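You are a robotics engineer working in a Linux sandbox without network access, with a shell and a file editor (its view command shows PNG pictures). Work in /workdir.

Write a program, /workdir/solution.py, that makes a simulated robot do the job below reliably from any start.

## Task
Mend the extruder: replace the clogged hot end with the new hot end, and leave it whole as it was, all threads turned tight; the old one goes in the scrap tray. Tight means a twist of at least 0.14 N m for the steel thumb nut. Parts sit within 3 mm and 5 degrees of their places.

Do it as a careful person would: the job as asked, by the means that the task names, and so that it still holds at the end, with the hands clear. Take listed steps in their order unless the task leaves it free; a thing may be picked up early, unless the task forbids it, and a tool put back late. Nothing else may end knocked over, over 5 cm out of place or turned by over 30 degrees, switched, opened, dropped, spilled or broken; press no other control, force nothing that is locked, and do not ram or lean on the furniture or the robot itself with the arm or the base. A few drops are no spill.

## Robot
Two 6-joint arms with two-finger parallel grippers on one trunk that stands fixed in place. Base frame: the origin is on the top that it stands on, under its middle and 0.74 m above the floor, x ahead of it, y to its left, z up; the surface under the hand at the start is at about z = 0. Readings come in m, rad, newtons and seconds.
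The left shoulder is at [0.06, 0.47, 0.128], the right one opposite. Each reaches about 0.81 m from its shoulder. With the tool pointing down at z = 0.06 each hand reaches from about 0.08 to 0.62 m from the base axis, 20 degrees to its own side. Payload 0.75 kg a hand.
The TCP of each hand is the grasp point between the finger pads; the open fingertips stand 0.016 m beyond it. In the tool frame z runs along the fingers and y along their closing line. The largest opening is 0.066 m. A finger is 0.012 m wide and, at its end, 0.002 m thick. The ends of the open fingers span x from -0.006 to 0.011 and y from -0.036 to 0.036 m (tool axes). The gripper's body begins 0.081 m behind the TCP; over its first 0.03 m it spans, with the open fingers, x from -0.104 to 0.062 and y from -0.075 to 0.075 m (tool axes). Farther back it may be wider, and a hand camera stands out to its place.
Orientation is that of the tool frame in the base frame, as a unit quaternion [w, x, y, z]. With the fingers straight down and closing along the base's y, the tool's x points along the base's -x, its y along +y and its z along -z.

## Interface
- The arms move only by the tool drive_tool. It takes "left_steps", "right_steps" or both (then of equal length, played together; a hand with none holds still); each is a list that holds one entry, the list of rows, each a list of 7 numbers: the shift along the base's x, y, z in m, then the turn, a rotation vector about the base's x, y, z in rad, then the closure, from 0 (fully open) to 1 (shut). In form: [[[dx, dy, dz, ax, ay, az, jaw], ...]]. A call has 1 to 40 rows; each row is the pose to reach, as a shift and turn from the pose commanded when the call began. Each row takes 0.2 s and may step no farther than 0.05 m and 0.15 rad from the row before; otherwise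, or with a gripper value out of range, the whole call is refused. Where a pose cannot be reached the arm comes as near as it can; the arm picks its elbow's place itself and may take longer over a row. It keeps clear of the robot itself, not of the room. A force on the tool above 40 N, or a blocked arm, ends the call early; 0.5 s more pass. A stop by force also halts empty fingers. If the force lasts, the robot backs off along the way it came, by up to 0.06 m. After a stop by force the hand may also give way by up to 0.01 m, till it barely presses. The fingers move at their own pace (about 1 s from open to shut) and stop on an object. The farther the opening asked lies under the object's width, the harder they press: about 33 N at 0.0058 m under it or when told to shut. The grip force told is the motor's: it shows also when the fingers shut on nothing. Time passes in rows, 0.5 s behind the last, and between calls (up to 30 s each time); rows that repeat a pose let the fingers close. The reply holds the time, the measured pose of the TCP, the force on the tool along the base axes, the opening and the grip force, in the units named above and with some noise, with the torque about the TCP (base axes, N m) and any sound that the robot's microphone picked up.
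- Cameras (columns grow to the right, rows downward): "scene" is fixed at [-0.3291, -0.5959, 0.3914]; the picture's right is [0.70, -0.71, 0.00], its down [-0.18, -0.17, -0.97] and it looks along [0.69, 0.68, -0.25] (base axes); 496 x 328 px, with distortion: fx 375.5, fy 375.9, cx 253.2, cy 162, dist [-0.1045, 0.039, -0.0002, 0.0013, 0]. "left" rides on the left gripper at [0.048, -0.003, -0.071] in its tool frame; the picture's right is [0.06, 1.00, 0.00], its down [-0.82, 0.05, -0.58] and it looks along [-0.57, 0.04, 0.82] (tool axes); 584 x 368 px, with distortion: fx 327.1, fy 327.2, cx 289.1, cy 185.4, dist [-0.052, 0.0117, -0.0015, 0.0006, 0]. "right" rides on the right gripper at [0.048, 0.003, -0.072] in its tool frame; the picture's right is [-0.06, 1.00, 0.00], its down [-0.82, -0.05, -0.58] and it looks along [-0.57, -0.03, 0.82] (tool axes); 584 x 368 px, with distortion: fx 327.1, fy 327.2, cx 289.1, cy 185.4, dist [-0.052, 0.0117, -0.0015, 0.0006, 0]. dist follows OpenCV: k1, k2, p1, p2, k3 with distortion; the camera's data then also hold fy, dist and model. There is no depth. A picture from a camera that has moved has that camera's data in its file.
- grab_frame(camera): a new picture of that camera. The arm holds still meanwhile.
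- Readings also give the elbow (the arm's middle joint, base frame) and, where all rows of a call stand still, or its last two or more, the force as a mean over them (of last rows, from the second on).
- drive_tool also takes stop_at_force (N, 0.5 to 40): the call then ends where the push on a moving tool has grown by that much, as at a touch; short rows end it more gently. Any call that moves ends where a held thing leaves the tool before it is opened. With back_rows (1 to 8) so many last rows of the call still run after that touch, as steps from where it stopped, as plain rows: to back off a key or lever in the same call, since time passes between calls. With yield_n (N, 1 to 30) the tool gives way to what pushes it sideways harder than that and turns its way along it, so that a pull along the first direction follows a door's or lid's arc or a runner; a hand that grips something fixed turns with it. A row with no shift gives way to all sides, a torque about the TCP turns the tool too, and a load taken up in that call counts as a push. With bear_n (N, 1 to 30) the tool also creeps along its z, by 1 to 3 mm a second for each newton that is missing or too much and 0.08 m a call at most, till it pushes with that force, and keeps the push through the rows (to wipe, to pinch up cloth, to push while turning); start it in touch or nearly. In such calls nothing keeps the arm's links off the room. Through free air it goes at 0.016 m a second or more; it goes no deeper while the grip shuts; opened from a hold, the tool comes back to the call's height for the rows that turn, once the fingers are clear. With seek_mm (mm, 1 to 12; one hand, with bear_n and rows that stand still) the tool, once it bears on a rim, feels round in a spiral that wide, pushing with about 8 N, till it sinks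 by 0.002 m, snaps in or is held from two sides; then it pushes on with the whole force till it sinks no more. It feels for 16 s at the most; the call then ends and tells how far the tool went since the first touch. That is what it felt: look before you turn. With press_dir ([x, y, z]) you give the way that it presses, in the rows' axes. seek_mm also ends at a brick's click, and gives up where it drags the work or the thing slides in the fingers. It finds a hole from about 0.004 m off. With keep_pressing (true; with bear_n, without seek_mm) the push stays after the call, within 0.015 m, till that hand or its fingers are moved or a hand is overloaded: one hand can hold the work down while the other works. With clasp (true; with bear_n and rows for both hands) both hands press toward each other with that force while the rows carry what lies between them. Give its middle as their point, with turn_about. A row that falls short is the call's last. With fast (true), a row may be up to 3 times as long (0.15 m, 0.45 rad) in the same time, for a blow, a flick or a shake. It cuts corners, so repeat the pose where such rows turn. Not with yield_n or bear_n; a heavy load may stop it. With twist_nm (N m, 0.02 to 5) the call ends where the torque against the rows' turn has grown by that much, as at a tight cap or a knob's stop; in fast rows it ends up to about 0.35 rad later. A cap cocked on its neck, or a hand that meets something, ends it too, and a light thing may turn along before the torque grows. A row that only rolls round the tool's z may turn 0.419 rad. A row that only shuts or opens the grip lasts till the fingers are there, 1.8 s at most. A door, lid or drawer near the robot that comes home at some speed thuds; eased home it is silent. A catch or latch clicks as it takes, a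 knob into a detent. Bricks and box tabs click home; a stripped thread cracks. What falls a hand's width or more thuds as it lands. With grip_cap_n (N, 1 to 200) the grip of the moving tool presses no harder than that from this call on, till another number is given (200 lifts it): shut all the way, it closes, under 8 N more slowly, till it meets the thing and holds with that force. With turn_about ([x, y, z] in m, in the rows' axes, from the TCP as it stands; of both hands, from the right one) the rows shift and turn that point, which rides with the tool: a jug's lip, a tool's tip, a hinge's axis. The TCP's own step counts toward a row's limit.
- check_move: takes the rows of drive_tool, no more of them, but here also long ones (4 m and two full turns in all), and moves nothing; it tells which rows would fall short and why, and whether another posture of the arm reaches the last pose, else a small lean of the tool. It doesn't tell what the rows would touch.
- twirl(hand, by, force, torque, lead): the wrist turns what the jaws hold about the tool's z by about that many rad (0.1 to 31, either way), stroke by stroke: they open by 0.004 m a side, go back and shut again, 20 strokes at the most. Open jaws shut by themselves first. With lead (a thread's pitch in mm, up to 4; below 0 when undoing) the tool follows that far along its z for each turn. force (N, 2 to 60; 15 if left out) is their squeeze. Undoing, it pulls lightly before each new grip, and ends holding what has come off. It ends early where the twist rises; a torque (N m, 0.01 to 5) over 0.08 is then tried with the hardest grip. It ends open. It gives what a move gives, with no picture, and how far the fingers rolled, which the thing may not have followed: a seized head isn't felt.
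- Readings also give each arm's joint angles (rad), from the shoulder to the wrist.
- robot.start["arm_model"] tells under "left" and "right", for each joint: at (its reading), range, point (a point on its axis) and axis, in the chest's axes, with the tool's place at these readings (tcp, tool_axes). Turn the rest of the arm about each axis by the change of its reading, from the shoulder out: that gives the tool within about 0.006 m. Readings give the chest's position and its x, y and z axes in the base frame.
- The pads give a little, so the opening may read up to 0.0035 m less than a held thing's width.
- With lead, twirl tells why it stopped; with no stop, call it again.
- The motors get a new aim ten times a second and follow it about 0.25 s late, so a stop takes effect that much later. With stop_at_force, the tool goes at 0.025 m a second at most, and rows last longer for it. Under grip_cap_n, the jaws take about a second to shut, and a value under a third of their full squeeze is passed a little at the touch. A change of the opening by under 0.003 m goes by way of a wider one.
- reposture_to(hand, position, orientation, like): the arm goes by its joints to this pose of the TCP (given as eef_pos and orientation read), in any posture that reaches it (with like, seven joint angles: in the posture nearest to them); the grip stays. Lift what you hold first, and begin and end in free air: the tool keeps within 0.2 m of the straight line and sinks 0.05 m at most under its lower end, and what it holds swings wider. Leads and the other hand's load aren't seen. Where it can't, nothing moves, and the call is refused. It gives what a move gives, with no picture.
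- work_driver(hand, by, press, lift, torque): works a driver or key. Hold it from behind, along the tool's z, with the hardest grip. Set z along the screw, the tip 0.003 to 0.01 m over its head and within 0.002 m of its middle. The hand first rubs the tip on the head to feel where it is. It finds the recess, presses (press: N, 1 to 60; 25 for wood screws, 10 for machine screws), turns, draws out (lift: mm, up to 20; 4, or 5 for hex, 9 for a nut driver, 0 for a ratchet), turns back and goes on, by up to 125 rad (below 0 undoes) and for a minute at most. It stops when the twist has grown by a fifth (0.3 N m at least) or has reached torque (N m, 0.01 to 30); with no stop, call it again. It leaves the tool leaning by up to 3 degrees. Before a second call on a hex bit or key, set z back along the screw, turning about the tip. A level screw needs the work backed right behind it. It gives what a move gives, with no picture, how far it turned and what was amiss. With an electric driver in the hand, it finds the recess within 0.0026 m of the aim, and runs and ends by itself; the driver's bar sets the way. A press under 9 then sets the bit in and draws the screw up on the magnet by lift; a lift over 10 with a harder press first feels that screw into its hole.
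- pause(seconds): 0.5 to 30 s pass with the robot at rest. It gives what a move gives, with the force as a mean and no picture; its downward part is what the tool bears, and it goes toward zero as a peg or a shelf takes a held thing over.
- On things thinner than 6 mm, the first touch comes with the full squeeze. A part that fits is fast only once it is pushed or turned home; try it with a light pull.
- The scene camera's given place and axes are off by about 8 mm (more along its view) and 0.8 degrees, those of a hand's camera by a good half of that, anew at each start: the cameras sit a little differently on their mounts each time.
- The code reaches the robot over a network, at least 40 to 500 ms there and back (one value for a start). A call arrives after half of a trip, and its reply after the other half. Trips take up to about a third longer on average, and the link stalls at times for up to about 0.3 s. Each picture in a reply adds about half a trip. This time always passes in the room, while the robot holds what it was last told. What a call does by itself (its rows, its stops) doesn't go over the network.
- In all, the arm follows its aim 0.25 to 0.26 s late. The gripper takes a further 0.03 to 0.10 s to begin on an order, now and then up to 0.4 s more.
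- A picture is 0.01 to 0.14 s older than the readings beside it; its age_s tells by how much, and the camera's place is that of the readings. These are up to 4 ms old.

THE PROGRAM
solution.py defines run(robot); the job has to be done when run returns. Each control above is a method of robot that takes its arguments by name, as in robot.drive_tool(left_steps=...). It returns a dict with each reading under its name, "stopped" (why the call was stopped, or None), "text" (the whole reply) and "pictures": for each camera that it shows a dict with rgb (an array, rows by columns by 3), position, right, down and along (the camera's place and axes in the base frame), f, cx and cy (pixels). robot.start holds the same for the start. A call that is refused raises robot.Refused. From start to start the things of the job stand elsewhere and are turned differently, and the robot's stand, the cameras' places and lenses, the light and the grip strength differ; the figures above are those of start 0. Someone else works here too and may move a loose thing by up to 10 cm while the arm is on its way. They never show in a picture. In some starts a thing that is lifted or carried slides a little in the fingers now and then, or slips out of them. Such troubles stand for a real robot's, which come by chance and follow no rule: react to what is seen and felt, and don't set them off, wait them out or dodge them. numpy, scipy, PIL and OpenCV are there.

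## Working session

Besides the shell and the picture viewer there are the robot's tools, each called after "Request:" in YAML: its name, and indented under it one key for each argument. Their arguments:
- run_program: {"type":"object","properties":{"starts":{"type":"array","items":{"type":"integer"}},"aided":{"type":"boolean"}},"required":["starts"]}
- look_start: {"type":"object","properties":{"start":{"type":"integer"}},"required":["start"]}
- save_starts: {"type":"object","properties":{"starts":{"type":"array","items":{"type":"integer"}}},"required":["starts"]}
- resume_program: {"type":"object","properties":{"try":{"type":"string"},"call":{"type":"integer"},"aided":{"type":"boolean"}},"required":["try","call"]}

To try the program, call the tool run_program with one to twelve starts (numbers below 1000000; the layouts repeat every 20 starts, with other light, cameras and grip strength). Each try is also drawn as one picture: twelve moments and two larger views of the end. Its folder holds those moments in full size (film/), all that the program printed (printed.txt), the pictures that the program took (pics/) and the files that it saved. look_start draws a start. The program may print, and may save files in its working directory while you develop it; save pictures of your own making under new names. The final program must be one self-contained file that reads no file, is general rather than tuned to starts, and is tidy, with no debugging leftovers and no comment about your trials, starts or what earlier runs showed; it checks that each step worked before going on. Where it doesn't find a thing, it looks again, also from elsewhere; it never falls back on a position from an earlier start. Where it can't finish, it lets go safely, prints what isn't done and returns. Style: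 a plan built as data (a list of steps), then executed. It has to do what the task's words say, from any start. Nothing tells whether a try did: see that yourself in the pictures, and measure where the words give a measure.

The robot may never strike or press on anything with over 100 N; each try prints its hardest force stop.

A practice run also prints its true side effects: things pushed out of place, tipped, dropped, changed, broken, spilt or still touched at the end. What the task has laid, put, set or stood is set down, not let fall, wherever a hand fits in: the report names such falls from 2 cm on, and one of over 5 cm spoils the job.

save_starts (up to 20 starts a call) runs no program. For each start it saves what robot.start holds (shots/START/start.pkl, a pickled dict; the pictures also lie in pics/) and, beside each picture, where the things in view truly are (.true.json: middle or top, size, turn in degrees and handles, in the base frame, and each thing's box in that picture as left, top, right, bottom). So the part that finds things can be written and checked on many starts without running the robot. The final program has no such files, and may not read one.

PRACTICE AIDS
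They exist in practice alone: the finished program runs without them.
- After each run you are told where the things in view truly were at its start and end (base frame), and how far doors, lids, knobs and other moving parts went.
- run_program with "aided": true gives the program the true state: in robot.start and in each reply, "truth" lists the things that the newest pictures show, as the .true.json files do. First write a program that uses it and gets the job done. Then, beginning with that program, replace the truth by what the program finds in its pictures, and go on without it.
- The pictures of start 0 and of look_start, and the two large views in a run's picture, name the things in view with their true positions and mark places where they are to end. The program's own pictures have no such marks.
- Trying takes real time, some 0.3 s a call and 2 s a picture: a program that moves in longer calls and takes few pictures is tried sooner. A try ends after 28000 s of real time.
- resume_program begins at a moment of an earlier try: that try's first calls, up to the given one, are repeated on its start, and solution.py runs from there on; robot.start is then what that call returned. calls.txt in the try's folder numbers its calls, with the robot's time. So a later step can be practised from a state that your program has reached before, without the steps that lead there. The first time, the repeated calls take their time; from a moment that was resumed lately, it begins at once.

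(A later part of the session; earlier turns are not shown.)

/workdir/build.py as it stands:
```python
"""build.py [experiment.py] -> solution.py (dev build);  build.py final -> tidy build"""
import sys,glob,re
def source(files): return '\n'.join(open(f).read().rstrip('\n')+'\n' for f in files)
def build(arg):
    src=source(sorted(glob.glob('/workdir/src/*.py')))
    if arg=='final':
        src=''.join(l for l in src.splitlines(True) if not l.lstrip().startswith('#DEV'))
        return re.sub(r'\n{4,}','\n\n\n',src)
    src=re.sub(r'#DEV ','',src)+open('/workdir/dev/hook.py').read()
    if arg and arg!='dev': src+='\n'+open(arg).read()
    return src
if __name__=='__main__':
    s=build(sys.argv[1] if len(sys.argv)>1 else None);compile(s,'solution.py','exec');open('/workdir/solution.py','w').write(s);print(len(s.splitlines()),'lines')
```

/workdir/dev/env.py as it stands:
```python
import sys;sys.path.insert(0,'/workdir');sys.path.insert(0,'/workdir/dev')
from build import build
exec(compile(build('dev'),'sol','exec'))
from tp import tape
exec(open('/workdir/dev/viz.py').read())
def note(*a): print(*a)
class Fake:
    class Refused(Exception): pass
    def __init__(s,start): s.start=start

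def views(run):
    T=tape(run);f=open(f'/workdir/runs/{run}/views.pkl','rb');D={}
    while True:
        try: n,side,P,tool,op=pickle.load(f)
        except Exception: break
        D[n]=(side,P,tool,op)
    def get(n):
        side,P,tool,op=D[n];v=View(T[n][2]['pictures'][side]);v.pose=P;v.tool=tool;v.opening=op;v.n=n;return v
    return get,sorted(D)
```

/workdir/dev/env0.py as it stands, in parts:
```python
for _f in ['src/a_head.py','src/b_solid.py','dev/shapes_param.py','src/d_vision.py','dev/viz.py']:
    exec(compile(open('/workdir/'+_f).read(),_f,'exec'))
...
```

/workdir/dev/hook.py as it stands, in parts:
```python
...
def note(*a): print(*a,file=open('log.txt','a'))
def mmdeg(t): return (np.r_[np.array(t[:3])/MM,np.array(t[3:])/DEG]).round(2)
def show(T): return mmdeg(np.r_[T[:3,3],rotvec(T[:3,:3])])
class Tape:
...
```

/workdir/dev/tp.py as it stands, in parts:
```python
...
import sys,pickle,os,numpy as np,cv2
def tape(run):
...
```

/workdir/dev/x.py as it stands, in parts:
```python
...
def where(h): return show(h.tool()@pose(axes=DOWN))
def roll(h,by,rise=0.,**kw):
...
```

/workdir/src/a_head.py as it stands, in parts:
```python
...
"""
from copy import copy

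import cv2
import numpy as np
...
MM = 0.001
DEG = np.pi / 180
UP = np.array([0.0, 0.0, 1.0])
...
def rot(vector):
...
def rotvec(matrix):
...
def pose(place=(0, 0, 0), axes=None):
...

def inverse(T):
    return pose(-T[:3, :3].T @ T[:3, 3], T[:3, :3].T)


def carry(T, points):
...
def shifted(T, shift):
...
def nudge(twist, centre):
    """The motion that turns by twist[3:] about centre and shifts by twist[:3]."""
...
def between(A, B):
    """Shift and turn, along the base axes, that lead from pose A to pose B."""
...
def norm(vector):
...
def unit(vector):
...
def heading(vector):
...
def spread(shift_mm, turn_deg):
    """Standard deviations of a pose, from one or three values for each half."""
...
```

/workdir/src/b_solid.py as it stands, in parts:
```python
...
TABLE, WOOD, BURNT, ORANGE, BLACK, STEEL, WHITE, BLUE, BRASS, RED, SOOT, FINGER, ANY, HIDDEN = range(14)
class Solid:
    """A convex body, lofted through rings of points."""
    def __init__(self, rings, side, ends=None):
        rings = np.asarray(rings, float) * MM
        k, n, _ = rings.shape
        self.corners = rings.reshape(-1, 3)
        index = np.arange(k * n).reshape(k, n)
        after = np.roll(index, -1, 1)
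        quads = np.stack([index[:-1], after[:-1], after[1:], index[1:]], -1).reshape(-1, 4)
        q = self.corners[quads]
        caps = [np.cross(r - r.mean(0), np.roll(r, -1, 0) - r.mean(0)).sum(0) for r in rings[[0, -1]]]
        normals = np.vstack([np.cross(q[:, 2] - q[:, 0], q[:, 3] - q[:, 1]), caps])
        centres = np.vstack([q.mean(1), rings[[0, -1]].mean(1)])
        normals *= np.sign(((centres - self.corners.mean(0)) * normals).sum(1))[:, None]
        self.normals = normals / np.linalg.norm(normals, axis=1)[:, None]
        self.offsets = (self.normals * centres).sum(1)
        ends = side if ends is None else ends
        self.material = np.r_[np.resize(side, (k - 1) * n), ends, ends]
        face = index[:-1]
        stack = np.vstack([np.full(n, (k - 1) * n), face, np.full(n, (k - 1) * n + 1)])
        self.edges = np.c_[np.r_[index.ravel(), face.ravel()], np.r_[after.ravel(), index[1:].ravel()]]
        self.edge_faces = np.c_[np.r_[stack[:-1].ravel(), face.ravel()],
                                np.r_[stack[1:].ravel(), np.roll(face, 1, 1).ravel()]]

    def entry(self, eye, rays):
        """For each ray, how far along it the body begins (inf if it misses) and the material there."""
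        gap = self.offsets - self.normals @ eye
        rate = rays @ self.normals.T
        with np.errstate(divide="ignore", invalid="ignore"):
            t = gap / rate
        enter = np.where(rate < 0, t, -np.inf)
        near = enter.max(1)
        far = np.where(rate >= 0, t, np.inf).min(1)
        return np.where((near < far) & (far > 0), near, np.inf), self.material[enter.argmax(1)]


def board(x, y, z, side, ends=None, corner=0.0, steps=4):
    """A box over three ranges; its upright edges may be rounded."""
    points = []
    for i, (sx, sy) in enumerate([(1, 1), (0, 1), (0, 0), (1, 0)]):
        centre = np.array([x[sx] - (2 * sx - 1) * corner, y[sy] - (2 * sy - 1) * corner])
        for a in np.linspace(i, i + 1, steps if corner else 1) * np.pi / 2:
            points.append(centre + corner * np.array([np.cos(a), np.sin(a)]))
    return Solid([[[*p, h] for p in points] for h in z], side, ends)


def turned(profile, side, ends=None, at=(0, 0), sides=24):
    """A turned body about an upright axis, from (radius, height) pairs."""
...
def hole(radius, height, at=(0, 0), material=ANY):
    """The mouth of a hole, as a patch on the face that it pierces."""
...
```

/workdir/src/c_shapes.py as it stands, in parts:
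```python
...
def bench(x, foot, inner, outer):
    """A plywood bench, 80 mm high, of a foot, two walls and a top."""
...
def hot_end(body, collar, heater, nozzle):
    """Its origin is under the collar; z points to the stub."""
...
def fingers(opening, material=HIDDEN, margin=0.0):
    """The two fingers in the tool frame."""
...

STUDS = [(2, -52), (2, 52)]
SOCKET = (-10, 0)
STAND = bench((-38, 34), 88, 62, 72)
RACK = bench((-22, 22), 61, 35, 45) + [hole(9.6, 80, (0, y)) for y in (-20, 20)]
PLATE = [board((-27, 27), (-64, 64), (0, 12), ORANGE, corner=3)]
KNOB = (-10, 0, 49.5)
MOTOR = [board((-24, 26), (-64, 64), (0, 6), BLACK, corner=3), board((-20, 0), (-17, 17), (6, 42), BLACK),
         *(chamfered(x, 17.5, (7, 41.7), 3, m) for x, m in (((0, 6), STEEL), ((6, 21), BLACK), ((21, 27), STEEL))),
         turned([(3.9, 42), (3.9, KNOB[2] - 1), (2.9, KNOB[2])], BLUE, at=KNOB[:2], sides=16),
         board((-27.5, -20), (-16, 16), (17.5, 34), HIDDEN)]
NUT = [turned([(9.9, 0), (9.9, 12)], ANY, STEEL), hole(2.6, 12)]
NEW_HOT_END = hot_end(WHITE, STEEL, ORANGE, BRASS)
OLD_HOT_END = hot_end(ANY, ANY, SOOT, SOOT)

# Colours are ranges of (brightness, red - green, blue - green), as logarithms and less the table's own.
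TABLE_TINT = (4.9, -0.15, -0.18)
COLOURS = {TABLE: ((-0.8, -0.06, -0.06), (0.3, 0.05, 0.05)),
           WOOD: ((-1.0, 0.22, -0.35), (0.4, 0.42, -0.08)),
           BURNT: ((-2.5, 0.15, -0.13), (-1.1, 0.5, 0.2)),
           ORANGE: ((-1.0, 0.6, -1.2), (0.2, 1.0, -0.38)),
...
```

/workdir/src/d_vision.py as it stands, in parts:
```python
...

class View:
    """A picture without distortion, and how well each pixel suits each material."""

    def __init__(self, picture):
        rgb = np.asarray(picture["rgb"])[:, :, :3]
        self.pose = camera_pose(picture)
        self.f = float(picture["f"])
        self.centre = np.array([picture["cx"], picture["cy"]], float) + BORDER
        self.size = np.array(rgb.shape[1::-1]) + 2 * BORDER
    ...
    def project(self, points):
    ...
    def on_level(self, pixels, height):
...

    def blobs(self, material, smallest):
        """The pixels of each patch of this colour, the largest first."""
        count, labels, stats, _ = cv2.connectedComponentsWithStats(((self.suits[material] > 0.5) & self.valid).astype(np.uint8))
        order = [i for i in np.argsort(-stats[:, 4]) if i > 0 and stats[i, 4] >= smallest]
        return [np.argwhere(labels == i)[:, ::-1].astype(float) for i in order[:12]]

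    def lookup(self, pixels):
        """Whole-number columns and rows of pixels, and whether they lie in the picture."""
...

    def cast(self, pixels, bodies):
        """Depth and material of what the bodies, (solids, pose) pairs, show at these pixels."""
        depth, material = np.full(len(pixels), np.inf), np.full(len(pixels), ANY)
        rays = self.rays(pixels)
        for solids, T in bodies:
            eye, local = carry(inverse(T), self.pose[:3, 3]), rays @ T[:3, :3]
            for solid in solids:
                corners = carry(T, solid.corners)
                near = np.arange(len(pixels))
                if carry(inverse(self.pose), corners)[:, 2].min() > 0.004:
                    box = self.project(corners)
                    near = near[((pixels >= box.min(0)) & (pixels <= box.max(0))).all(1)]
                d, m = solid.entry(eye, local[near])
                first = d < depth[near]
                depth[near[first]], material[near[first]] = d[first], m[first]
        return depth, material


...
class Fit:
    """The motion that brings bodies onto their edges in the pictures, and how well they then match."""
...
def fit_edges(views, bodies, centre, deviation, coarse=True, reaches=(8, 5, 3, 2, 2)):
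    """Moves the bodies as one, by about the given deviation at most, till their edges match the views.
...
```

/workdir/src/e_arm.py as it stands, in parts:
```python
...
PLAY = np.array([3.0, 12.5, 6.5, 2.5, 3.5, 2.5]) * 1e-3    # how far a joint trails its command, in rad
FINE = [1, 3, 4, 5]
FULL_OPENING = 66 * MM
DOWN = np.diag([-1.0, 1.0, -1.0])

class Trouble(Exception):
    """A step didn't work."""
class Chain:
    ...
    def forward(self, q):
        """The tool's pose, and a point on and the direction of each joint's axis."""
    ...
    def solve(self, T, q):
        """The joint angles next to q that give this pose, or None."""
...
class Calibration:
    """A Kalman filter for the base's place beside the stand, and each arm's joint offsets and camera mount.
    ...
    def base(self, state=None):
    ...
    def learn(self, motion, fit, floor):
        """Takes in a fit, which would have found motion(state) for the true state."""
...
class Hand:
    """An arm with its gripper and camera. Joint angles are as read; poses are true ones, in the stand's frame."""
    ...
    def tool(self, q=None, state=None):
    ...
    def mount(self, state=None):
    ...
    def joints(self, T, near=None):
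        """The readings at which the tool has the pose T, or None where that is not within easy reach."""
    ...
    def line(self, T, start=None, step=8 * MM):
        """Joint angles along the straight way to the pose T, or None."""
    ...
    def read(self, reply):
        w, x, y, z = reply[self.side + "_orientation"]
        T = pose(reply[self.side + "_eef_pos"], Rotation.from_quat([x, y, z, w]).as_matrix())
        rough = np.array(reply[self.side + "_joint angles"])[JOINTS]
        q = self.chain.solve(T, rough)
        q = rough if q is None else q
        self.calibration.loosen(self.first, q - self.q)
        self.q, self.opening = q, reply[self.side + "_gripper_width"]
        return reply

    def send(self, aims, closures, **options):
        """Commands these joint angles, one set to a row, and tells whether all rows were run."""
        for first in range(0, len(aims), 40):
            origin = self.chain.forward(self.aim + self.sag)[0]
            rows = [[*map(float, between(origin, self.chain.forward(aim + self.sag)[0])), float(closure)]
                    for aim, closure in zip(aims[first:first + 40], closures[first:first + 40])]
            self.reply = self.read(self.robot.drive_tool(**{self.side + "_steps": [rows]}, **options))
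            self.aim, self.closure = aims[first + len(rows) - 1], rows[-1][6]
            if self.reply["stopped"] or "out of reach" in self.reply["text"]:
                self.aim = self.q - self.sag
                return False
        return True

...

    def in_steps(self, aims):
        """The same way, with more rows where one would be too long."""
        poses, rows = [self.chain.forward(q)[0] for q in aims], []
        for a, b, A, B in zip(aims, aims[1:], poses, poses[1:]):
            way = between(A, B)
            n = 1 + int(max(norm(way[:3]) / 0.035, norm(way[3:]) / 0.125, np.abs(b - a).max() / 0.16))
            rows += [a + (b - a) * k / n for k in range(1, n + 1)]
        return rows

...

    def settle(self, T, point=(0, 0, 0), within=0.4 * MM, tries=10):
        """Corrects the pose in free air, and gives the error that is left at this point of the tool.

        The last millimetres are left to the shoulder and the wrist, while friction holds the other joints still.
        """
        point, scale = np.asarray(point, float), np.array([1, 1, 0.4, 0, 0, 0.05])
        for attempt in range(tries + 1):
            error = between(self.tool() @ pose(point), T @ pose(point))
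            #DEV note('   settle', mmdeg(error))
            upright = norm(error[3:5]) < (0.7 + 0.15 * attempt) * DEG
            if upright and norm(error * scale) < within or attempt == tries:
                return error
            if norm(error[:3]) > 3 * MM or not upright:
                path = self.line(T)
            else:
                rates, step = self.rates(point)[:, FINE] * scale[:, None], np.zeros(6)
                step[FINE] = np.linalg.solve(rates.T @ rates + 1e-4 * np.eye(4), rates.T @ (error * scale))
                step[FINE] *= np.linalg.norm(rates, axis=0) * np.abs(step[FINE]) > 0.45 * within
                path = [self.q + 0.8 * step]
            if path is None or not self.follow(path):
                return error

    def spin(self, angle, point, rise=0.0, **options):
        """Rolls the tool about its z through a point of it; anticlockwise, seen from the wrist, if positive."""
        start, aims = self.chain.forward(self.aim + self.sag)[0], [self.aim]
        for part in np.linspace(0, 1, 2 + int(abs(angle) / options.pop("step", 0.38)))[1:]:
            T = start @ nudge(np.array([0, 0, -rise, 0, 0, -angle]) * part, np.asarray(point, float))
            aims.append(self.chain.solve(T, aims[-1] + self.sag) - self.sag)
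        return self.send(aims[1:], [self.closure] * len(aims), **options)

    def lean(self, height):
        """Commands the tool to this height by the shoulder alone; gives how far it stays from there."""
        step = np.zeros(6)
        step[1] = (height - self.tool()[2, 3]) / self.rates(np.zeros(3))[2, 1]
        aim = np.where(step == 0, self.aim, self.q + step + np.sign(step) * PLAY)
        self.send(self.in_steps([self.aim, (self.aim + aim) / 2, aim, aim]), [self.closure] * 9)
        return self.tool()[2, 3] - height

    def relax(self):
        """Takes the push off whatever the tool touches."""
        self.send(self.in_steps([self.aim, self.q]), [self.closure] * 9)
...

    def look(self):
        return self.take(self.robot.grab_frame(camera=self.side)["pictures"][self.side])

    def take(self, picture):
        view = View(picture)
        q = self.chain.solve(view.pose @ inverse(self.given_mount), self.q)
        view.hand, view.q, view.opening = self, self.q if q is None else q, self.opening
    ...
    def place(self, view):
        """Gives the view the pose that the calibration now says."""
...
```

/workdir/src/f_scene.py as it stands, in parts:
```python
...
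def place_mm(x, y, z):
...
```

View /workdir/pics/m.png

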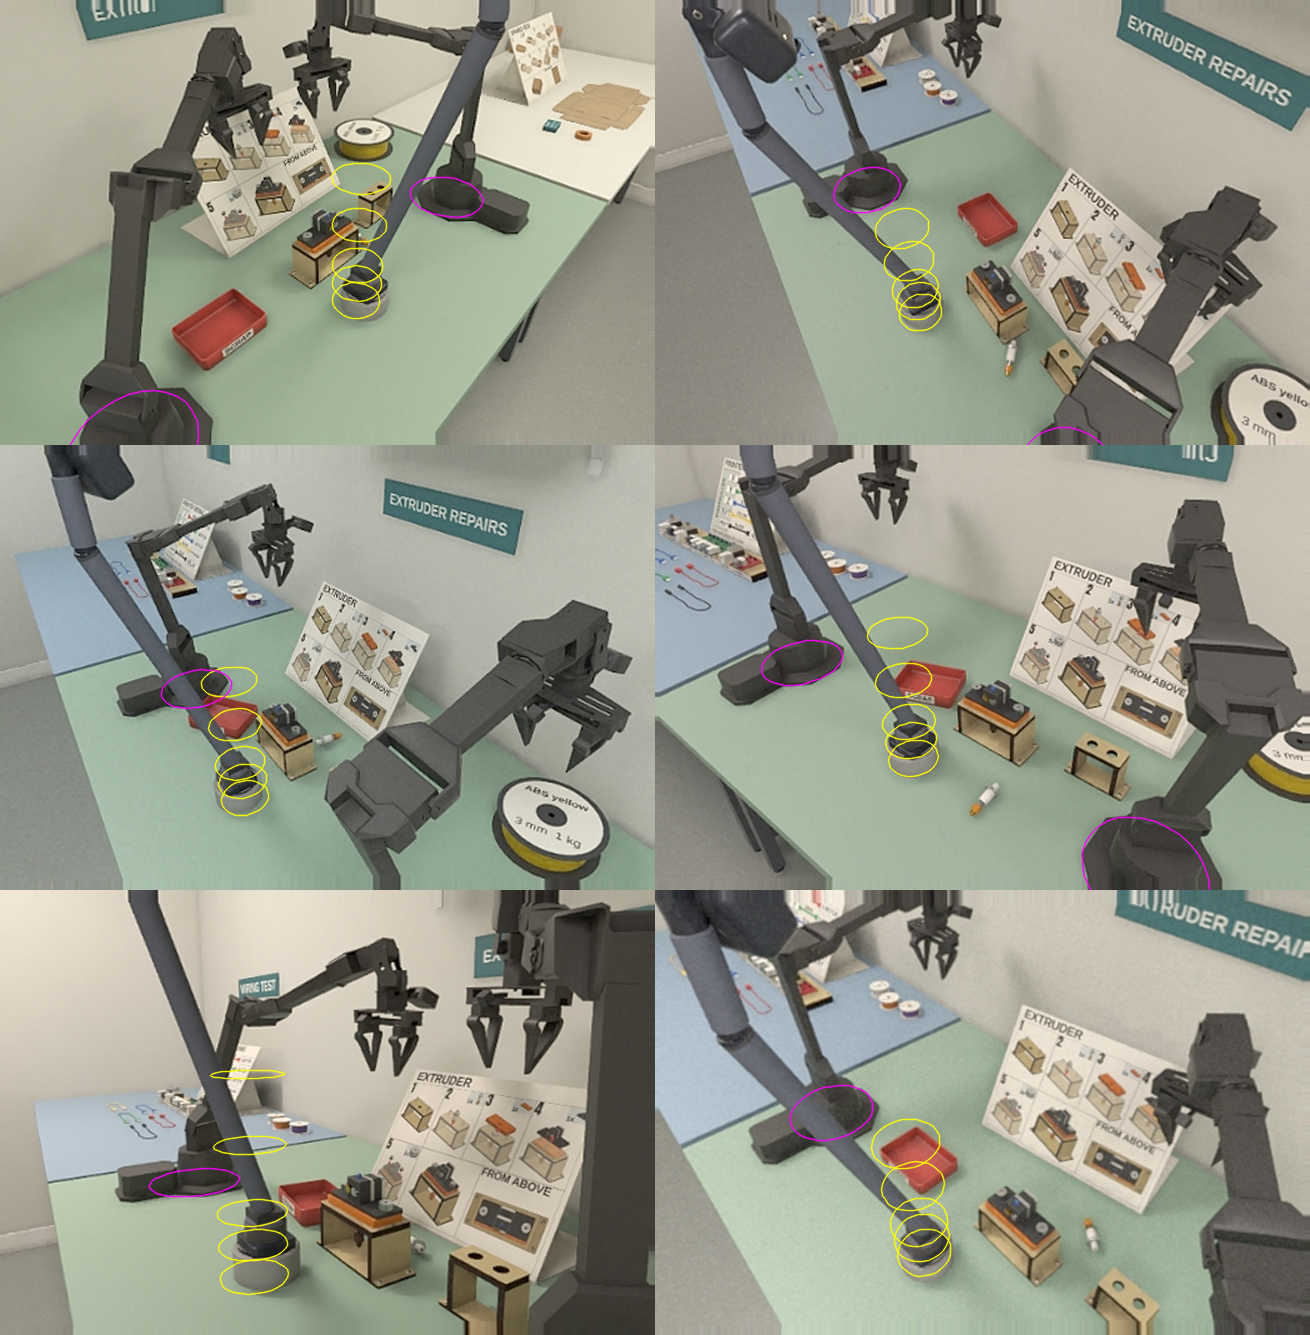

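```bash
cd /workdir && cp -r src /tmp/src_ctx2 && python - <<'E'
import re
def sub(f,a,b,n=1):
    s=open(f).read();assert a in s,(f,a);open(f,'w').write(s.replace(a,b,n))
sub('src/a_head.py','from copy import copy\n','from copy import copy\nfrom functools import lru_cache\n')
sub('src/a_head.py','''def inverse(T):''','''def place_mm(x, y, z, yaw=0.0, pitch=0.0):
    """A pose from millimetres and degrees."""
    return pose(np.array([x, y, z]) * MM, rot([0, 0, yaw * DEG]) @ rot([0, pitch * DEG, 0]))


def inverse(T):''')
sub('src/b_solid.py','''        k, n, _ = rings.shape
        self.corners = rings.reshape(-1, 3)''','''        k, n, _ = rings.shape
        self.rings, self.corners = rings, rings.reshape(-1, 3)''')
sub('src/b_solid.py','''def board(x''','''    def gap(self, points):
        """A lower bound of each point's distance from the body."""
        return (points @ self.normals.T - self.offsets).max(1)

    def skin(self, spacing):
        """Points all over the surface."""
        middles = np.broadcast_to(self.rings.mean(1, keepdims=True), self.rings.shape)
        rings, points = [middles[0], *self.rings, middles[-1]], []
        for low, high in zip(rings, rings[1:]):
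            for ring in np.linspace(low, high, 2 + int(np.linalg.norm(high - low, axis=1).max() / spacing)):
                after = np.roll(ring, -1, 0)
                points += list(np.linspace(ring, after, 2 + int(np.linalg.norm(after - ring, axis=1).max() / spacing)))
        return np.vstack(points)


def cloud(solids, spacing):
    """Points on the surfaces of the solids, about so far apart; of close neighbours the outermost is kept."""
    points = np.vstack([solid.skin(spacing) for solid in solids])
    points = points[np.argsort(-np.linalg.norm(points - points.mean(0), axis=1))]
    return points[np.unique(np.rint(points / spacing), axis=0, return_index=True)[1]]


def board(x''')
s=open('src/b_solid.py').read().replace('self.material[enter.argmax(1)]\n\n\n    def gap','self.material[enter.argmax(1)]\n\n    def gap');open('src/b_solid.py','w').write(s)
sub('src/c_shapes.py','''STAND = bench((-38, 34), 88, 62, 72)''','''STUD_TOP = 107.5
STAND = (bench((-38, 34), 88, 62, 72) + [hole(9.6, 80, SOCKET)]
         + [turned([(2, 80), (2, STUD_TOP - 1.3), (0.9, STUD_TOP)], ANY, at=at, sides=10) for at in STUDS])''')
sub('src/c_shapes.py','''PLATE = [board((-27, 27), (-64, 64), (0, 12), ORANGE, corner=3)]''','''TRAY = ([board((-72, 72), (-52, 52), (0, 4), RED, corner=10)]
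        + [board((-65, 65), y, (4, 35), RED) for y in ((-55, -50), (50, 55))]
        + [board(x, (-45, 45), (4, 35), RED) for x in ((-75, -70), (70, 75))]
        + [turned([(8, 4), (8, 35)], RED, at=(x, y), sides=8) for x in (-65, 65) for y in (-45, 45)])
PLATE = [board((-27, 27), (-64, 64), (0, 12), ORANGE, corner=3), hole(7, 12, (-8, 0)),
         *(hole(2.6, 12, (4, y)) for _, y in STUDS)]''')
sub('src/c_shapes.py','''OLD_HOT_END = hot_end(ANY, ANY, SOOT, SOOT)
''','''OLD_HOT_END = hot_end(ANY, ANY, SOOT, SOOT)
LEAFLET_WIDTH, LEAFLET_DEPTH, LEAFLET_HEIGHT = 420, 193, 265
TRUNK = [turned([(52, 0), (52, 55), (34, 118)], HIDDEN, sides=12),
         Solid([np.array([[-25, -22, 0], [25, -22, 0], [25, 22, 0], [-25, 22, 0]]) + [x, 0, z]
                for x, z in ((0, 100), (-190, 500))], HIDDEN)]
ARM_FOOT = [turned([(115, 0), (115, 30)], HIDDEN, sides=12), turned([(75, 30), (75, 170)], HIDDEN, sides=12)]
''')
sub('src/c_shapes.py','''STUDS = [(2''','''def leaflet(ends):
    """The wedge that the leaning leaflet takes up; its foot lies along y."""
    side = [(0, 0), (LEAFLET_DEPTH, 0), (LEAFLET_DEPTH, LEAFLET_HEIGHT), (LEAFLET_DEPTH - 8, LEAFLET_HEIGHT)]
    return [Solid([[(x, y, z) for x, z in side] for y in ends], HIDDEN)]


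STUDS = [(2''')
E
python - <<'E'
import re
s=open('/workdir/src/e_arm.py').read()
a=s.index('    def send(self');b=s.index('    def in_steps')
s=s[:a]+'''    def send(self, aims, closure=None, **options):
        """Commands these joint angles, one set to a row; tells whether all were run or an option stopped them."""
        self.closure = self.closure if closure is None else closure
        for first in range(0, len(aims), 40):
            origin = self.chain.forward(self.aim + self.sag)[0]
            rows = [[*map(float, between(origin, self.chain.forward(aim + self.sag)[0])), self.closure]
                    for aim in aims[first:first + 40]]
            reply = self.read(self.robot.drive_tool(**{self.side + "_steps": [rows]}, **options))
            stop = reply["stopped"] or ("out of reach" if "out of reach" in reply["text"] else "")
            self.aim = self.q - self.sag if stop else aims[first + len(rows) - 1]
            if stop and "torque" not in stop:
                self.send([self.q] * 4)
                raise Trouble("the " + self.side + " arm stopped: " + stop)
            if self.load and self.opening < self.load.grip.width - 5 * MM:
                part = self.let_go()
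                part.found = False
                raise Trouble("the " + part.name + " slipped out of the fingers")
            if stop:
                return False
        return True

    def let_go(self):
        """Notes that the part in the hand stays where it is now."""
        part, self.load = self.load, None
        part.pose, part.holder = self.tool() @ part.pose, None
        return part

    def follow(self, path, free=True):
        """Moves through the joint angles of the path, with each joint led by its play.

        In free air the command then stands in the middle of the play, wherever the arm has got to.
        """
        aims, side, last = [], np.zeros(6), self.q if free else self.aim
        for q in path:
            moving = np.abs(q - last) > 0.0006
            side, last = np.where(moving, np.sign(q - last), side), np.where(moving, q, last)
            aims.append(q + side * PLAY)
        self.send(self.in_steps([self.aim] + aims) + [aims[-1]] * 2 + [path[-1]])
        if free:
            #DEV self.worst = max(getattr(self, 'worst', 0), norm(self.force))
            if norm(self.force) > BLOCKED and norm(between(self.tool(), self.tool(self.aim))[:3]) > 2 * MM:
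                self.relax()
                raise Trouble("the " + self.side + " hand met something")
            self.aim, self.sag = self.q, self.sag + self.aim - self.q

    def straight(self, T, free=True):
        path = self.line(T)
        if path is None:
            raise Trouble("the " + self.side + " arm cannot move straight there")
        self.follow(path, free)

    def creep(self, T, slack=5 * MM):
        """Goes straight to T in short moves till the tool stays behind; gives the distance that is left."""
        path, way = self.line(T, step=5 * MM), unit(T[:3, 3] - self.tool()[:3, 3])
        if path is None:
            raise Trouble("the " + self.side + " arm cannot move straight there")
        for first in range(0, len(path), 2):
            self.follow(path[first:first + 2], free=False)
            #DEV note('   creep', mmdeg(between(self.tool(), self.tool(self.aim))))
            if between(self.tool(), self.tool(self.aim))[:3] @ way > slack:
                break
        return between(self.tool(), T)[:3] @ way

'''+s[b:]
a=s.index('    def settle(self');b=s.index('    def look(self')
s=s[:a]+'''    def settle(self, T, point=(0, 0, 0), within=0.4 * MM, tries=10):
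        """Corrects the pose in free air, and gives the error that is left at this point of the tool.

        The last millimetres are left to the shoulder and the wrist, while friction holds the other joints still.
        """
        point, scale, sag = np.asarray(point, float), np.array([1, 1, 0.4, 0, 0, 0.05]), self.sag
        for attempt in range(tries + 1):
            error = between(self.tool() @ pose(point), T @ pose(point))
            #DEV note('   settle', mmdeg(error))
            upright = norm(error[3:5]) < (0.7 + 0.15 * attempt) * DEG
            if upright and norm(error * scale) < within or attempt == tries:
                return error
            rates, step = self.rates(point)[:, FINE] * scale[:, None], np.zeros(6)
            step[FINE] = np.linalg.solve(rates.T @ rates + 1e-4 * np.eye(4), rates.T @ (error * scale))
            step[FINE] *= np.linalg.norm(rates, axis=0) * np.abs(step[FINE]) > 0.45 * within
            try:
                if norm(error[:3]) > 3 * MM or not upright or np.abs(step).max() > 1.5 * DEG:
                    self.straight(T)
                else:
                    self.follow([self.q + 0.8 * step])
            except Trouble:
                self.aim, self.sag = self.aim + self.sag - sag, sag
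                raise

    def spin(self, angle, point, rise=0.0, step=0.38, **options):
        """Rolls the tool about its z through a point of it; anticlockwise, seen from the wrist, if positive."""
        start, aims = self.chain.forward(self.aim + self.sag)[0], [self.aim]
        for part in np.linspace(0, 1, 2 + int(abs(angle) / step))[1:]:
            T = start @ nudge(np.array([0, 0, -rise, 0, 0, -angle]) * part, np.asarray(point, float))
            aims.append(self.chain.solve(T, aims[-1] + self.sag) - self.sag)
        return self.send(aims[1:], **options)

    def lean(self, rise):
        """Commands the tool up or down by the shoulder alone; gives how far it stays behind."""
        step, height = np.zeros(6), self.tool()[2, 3] + rise
        step[1] = rise / self.rates(np.zeros(3))[2, 1]
        aim = np.where(step == 0, self.aim, self.q + step + np.sign(step) * PLAY)
        self.send(self.in_steps([self.aim, (self.aim + aim) / 2, aim, aim]))
        return (height - self.tool()[2, 3]) * np.sign(rise)

    def relax(self):
        """Takes the push off whatever the tool touches."""
        self.send(self.in_steps([self.aim, self.q]))

    def set_opening(self, opening):
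        closure = float(np.clip(1 - opening / FULL_OPENING, 0, 1))
        if closure != self.closure:
            self.send([self.aim] * 2, closure)

'''+s[b:]
s=s.replace('''        self.q, self.opening = q, reply[self.side + "_gripper_width"]
''','''        self.q, self.opening = q, reply[self.side + "_gripper_width"]
        self.force = np.array(reply[self.side + "_force"])
''')
s=s.replace('''FULL_OPENING = 66 * MM
''','''BLOCKED = 14.0    # N; a force reading above this is more than friction
FULL_OPENING = 66 * MM
''')
s=s.replace('''    def look(self):
        return self.take(self.robot.grab_frame(camera=self.side)["pictures"][self.side])

    def take(self, picture):
        view = View(picture)
''','''    def look(self):
        view = View(self.robot.grab_frame(camera=self.side)["pictures"][self.side])
''')
open('/workdir/src/e_arm.py','w').write(s)
E
grep -n "pictures\"\]\[" -A6 /workdir/src/e_arm.py | tail -12
```

```text
120-        commanded = self.chain.tool.copy()
121-        if norm(rotvec(commanded[:3, :3] @ DOWN)) < 3 * DEG:
122-            commanded[:3, :3] = DOWN
123-        self.aim, self.sag = self.q, self.chain.solve(commanded, self.q) - self.q
--
291:        view = View(self.robot.grab_frame(camera=self.side)["pictures"][self.side])
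292-        q = self.chain.solve(view.pose @ inverse(self.given_mount), self.q)
293-        view.hand, view.q, view.opening = self, self.q if q is None else q, self.opening
294-        return self.place(view)
295-
296-    def place(self, view):
297-        """Gives the view the pose that the calibration now says."""
```

```bash
cd /workdir && python - <<'E'
def sub(f,a,b,n=1):
    s=open(f).read();assert a in s,(f,a);open(f,'w').write(s.replace(a,b,n))
sub('src/e_arm.py','''                self.send([self.q] * 4)
''','')
sub('src/d_vision.py','''    def blobs(self, material, smallest):
        """The pixels of each patch of this colour, the largest first."""
        count, labels, stats, _ = cv2.connectedComponentsWithStats(((self.suits[material] > 0.5) & self.valid).astype(np.uint8))
        order = [i for i in np.argsort(-stats[:, 4]) if i > 0 and stats[i, 4] >= smallest]
        return [np.argwhere(labels == i)[:, ::-1].astype(float) for i in order[:12]]

''','')
sub('src/d_vision.py','''class View:''','''def blobs(mask, smallest):
    """The columns and rows of each patch in the mask, the largest first."""
    _, labels, stats, _ = cv2.connectedComponentsWithStats(mask.astype(np.uint8))
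    order = [i for i in np.argsort(-stats[:, 4]) if i > 0 and stats[i, 4] >= smallest]
    return [np.argwhere(labels == i)[:, ::-1] for i in order[:15]]


class View:''')
sub('src/d_vision.py','''    def cast(self, pixels, bodies):''','''    def shows(self, points, material):
        """How well the picture suits the material at these points, and whether they lie in it."""
        x, y, seen = self.lookup(self.project(points))
        return self.suits[material, y, x], seen & (carry(inverse(self.pose), points)[:, 2] > 0.02)

    def cast(self, pixels, bodies):''')
E
cat > src/f_scene.py <<'E'

# ---------------------------------------------------------------- the things on the table

PAD = np.array([2.5, 0.72, 14.0]) * MM         # where the finger pads meet a part, in the tool's frame
DEEP_PAD = np.array([3.4, 0.72, 11.0]) * MM
TURNS = [place_mm(0, 0, 0, yaw) for yaw in range(0, 360, 15)]
LYING = place_mm(0, 0, 0, pitch=-82.5)         # a hot end that rests on its collar and its heater


class Grip:
    """A way to hold a part; pose is the tool's, in the part's frame."""

    def __init__(self, point, width, opening, yaw=0, tilt=0, roll=0, pad=PAD, cost=0.0):
        self.pose = place_mm(*point, yaw, tilt) @ pose(axes=DOWN) @ place_mm(0, 0, 0, roll) @ pose(-pad)
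        self.width, self.opening, self.cost = width * MM, opening * MM, cost


class Thing:
    """A thing on the table. Its pose is in the stand's frame or, while it is held, in the tool's."""

    def __init__(self, name, solids, T=None, rests=(np.eye(4),)):
        self.name, self.solids, self.pose, self.found, self.holder = name, solids, T, T is not None, None
        self.points = cloud(solids, 4 * MM)
        self.box = np.array([self.points.min(0), self.points.max(0)])
        self.middle = self.box.mean(0)
        self.rests = [shifted(rest, -carry(rest, self.points)[:, 2].min() * UP) for rest in rests]

    def where(self):
        return self.pose if self.holder is None else self.holder.tool() @ self.pose

    def centre(self):
        return carry(self.where(), self.middle)

    def gap(self, points, T=None, reach=0.1):
        """About how far each point is from the thing, up to the reach."""
        local = carry(inverse(self.where() if T is None else T), points)
        near = ((local > self.box[0] - reach) & (local < self.box[1] + reach)).all(1)
        gaps = np.full(len(points), reach)
        if near.any():
            gaps[near] = np.min([solid.gap(local[near]) for solid in self.solids], 0)
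        return np.minimum(gaps, reach)


class Part(Thing):
    """A part of the extruder. It is free of its seat once it has risen by the given height."""

    def __init__(self, name, solids, seat, rise, grips, round_=False, **rest):
        super().__init__(name, solids, seat, **rest)
        self.seat, self.rise, self.grips, self.grip, self.round = seat, rise * MM, grips, None, round_

    def turned(self, T):
        """The poses that look the same as T and that it may be gripped in."""
        return [T @ turn for turn in TURNS] if self.round and abs(T[2, 2]) > 0.8 else [T]

    def off_seat(self):
        """Shift and turn from the seat to the part; the turn of a round one about its axis doesn't count."""
        T = self.where()
        return np.r_[T[:3, 3] - self.seat[:3, 3], np.cross(UP, T[:3, 2])] if self.round else between(self.seat, T)

    def near_seat(self):
        return norm(self.off_seat()[:2]) < 6 * MM and -6 * MM < self.off_seat()[2] < self.rise


def nut(name, stud):
    return Part(name, NUT, place_mm(*stud, 98), STUD_TOP - 98, [Grip((0, 0, 4), 18.5, 32)], True)


def hot_end_part(name, solids):
    grips = [Grip((0, 0, 14), 11, 30, tilt=tilt, pad=DEEP_PAD, cost=abs(tilt - 57) / 15) for tilt in (65, 57, 49, 41)]
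    return Part(name, solids, place_mm(*SOCKET, 80), 59.5, grips, True, rests=[LYING])


class Scene:
    """What is known of the hands and of the things around them."""

    def __init__(self, robot):
        self.robot, self.calibration = robot, Calibration()
        self.hands = [Hand(robot, side, self.calibration) for side in ("right", "left")]
        self.parts = {part.name: part for part in (
            nut("right nut", STUDS[0]), nut("left nut", STUDS[1]),
            Part("motor unit", MOTOR, place_mm(0, 0, 92), STUD_TOP - 92,
                 [Grip((10, 0, 27), 34, 50, yaw) for yaw in (0, 180)]),
            Part("clamp plate", PLATE, place_mm(-2, 0, 80), STUD_TOP - 80,
                 [Grip((0, 0, 5), 53.5, 66, yaw) for yaw in (90, 270)]),
            hot_end_part("clogged hot end", OLD_HOT_END), hot_end_part("new hot end", NEW_HOT_END))}
        self.parts["new hot end"].pose, self.parts["new hot end"].found = None, False
        self.stand, self.rack, self.tray = Thing("stand", STAND, np.eye(4)), Thing("rack", RACK), Thing("tray", TRAY)
        self.things = [self.stand, self.rack, self.tray, *self.parts.values()]
        self.untouched, self.room = True, None

    def bodies(self, view, but=()):
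        """The known bodies that this view may show."""
        bodies = [(fingers(view.opening, margin=1.5), view.tool)]
        for thing in self.things:
            if thing.found and thing not in but:
                bodies.append((thing.solids, view.tool @ thing.pose if thing.holder is view.hand else thing.where()))
        return bodies

    # Sightings that tell where the hand truly is

    def sight_fingers(self, view):
        """Learns from the fingers' edges how the camera sits on the hand; tells whether they were found."""
        hand, eye, tool = view.hand, view.pose, view.tool

        def motion(state):
            return eye @ inverse(hand.mount(state)) @ inverse(tool)

        centre = tool[:3, 3]
        doubt = self.calibration.doubt(motion, centre)
        fit = fit_edges([(view, [])], [(fingers(view.opening, FINGER), tool)], centre, doubt + spread(1, 0.2),
                        doubt[:3].max() > MM)
        #DEV note('fingers', hand.side, mmdeg(fit.twist), round(fit.share, 2), fit.count)
        found = fit.share > 0.7 and fit.count > 200
        if found:
            self.calibration.learn(motion, fit, spread(0.3, 0.2))
            hand.place(view)
        return found

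    def stand_fit(self, view, T, deviation, built):
        """Fits the stand, with these parts on it, near the pose T."""
        bodies = [(thing.solids, T @ thing.pose) for thing in [self.stand] + built]
        others = self.bodies(view, [self.stand] + built)
        return fit_edges([(view, others)], bodies, carry(T, [0, 0, 0.09]), deviation, deviation[:2].max() > 2.5 * MM)

    def built(self):
        return [part for part in self.parts.values() if part.found and not part.holder and part.near_seat()]

    def sight_stand(self, view, guess=None):
        """Learns from the stand's edges where the camera truly was; tells whether they were found."""
        hand, eye, centre = view.hand, view.pose, np.array([0, 0, 0.09])

        def motion(state):
            return eye @ inverse(hand.tool(view.q, state) @ hand.mount(state))

        if guess is None:
            deviation = 1.5 * self.calibration.doubt(motion, centre) + spread(1.5, 0.7)
            fit = self.stand_fit(view, np.eye(4), deviation, self.built() if self.untouched else [])
        else:
            fit = self.stand_fit(view, guess, spread(2, 1), self.built())
            whole = fit.motion @ guess
            twist = np.r_[carry(whole, centre) - centre, rotvec(whole[:3, :3])]
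            fit = Fit(twist, centre, fit.covariance, fit.share, fit.count)
        #DEV note('stand', hand.side, mmdeg(fit.twist), 'sd', mmdeg(np.sqrt(np.diag(fit.covariance))), round(fit.share, 2), fit.count)
        found = fit.share > 0.5 and fit.count > 60
        if found:
            self.calibration.learn(motion, fit, spread(0.15, 0.08))
            hand.place(view)
        return found

    def spot_extruder(self, view):
        """The stand's pose as this view has it, found from the blue knob on the motor unit, or None."""
        knob = carry(self.parts["motor unit"].seat, np.array(KNOB) * MM)
        best, found = 0, None
        for pixels in blobs((view.suits[BLUE] > 0.5) & view.valid, 12):
            at = view.on_level(pixels.mean(0), knob[2])
            width = np.sqrt(len(pixels)) * norm(at - view.pose[:3, 3]) / view.f
            if not 4 * MM < width < 13 * MM:
                continue
            for turn in np.array([0, 25, -25]) * DEG:
                T = pose(at - rot(turn * UP) @ knob, rot(turn * UP))
                fit = self.stand_fit(view, T, spread([3, 3, 12], [4, 4, 6]), self.built())
                #DEV note('  knob', at.round(3), round(width / MM, 1), turn, mmdeg(fit.twist), round(fit.share, 2), fit.count)
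                if fit.share > 0.55 and fit.count > max(best, 120):
                    best, found = fit.count, fit.motion @ T
                    break
        return found
E
cat > dev/x4.py <<'E'
def lift_to(h,T):
    q=h.joints(T)
    if q is None: note('unreachable',h.side,show(T));return False
    h.follow([h.q+(q-h.q)*k for k in np.linspace(0,1,2+int(np.abs(q-h.q).max()/.15))[1:]]);return True
def dn(x,y,z,yaw=0,pitch=0): return place_mm(x,y,z,yaw,pitch)@pose(axes=DOWN)
SWEEP=[(130,40,0),(110,260,0),(220,270,180),(240,260,0),(300,150,0),(280,160,-90),(180,130,-90),(200,200,90),(160,150,-135)]
def run(robot):
    robot=Tape(robot);sc=Scene(robot);R,L=sc.hands
    lift_to(L,dn(220,360,300))
    for h in (R,L):
        s=h.outward;first=h is R
        lift_to(h,dn(130,s*40,280) if first else dn(-50,s*30,250))
        v=h.look();sc.sight_fingers(v);T=sc.spot_extruder(v)
        if first:
            I=inverse(T);sc.calibration.state[24:]=[I[0,3],I[1,3],heading(I[:3,0])];G=sc.calibration.base();h.place(v);T=G@T
        sc.sight_stand(v,T);V=[v]
        for x,y,z,yaw,p in [(-30,20,210,0,0),(-10,50,210,-60,0),(10,50,210,-120,0),(-60,10,190,0,-25),(0,70,200,-90,-20),(-20,30,190,40,0),(-20,40,170,0,0)]:
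            if lift_to(h,dn(x,s*y,z,s*yaw,p)):
                v=h.look();sc.sight_fingers(v);sc.sight_stand(v);V.append(v)
        lift_to(h,dn(-30,s*60,270))
        for x,y,yaw in SWEEP:
            if lift_to(h,sc.calibration.base()@dn(x,s*y,285,s*yaw)): V.append(h.look())
        for v in V: h.place(v)
        lift_to(h,sc.calibration.base()@dn(220,s*360,300))
        note('worst',h.worst)
    _pk.dump(sc.calibration.state,open('state.pkl','wb'))
E
python build.py dev/x4.py && OMP_NUM_THREADS=1 python -c "
exec(open('dev/env.py').read())
t=time.time();sc=Scene(Fake(pickle.load(open('shots/0/start.pkl','rb'))));print(time.time()-t,[(t.name,len(t.points)) for t in sc.things],sc.parts['new hot end'].rests)"
```

```text
1014 lines
0.2944912910461426 [('stand', 4532), ('rack', 2368), ('tray', 4268), ('right nut', 82), ('left nut', 82), ('motor unit', 1583), ('clamp plate', 1174), ('clogged hot end', 345), ('new hot end', 345)] [array([[ 0.13,  0.  , -0.99,  0.  ],
       [ 0.  ,  1.  ,  0.  ,  0.  ],
       [ 0.99,  0.  ,  0.13,  0.01],
       [ 0.  ,  0.  ,  0.  ,  1.  ]])]
```

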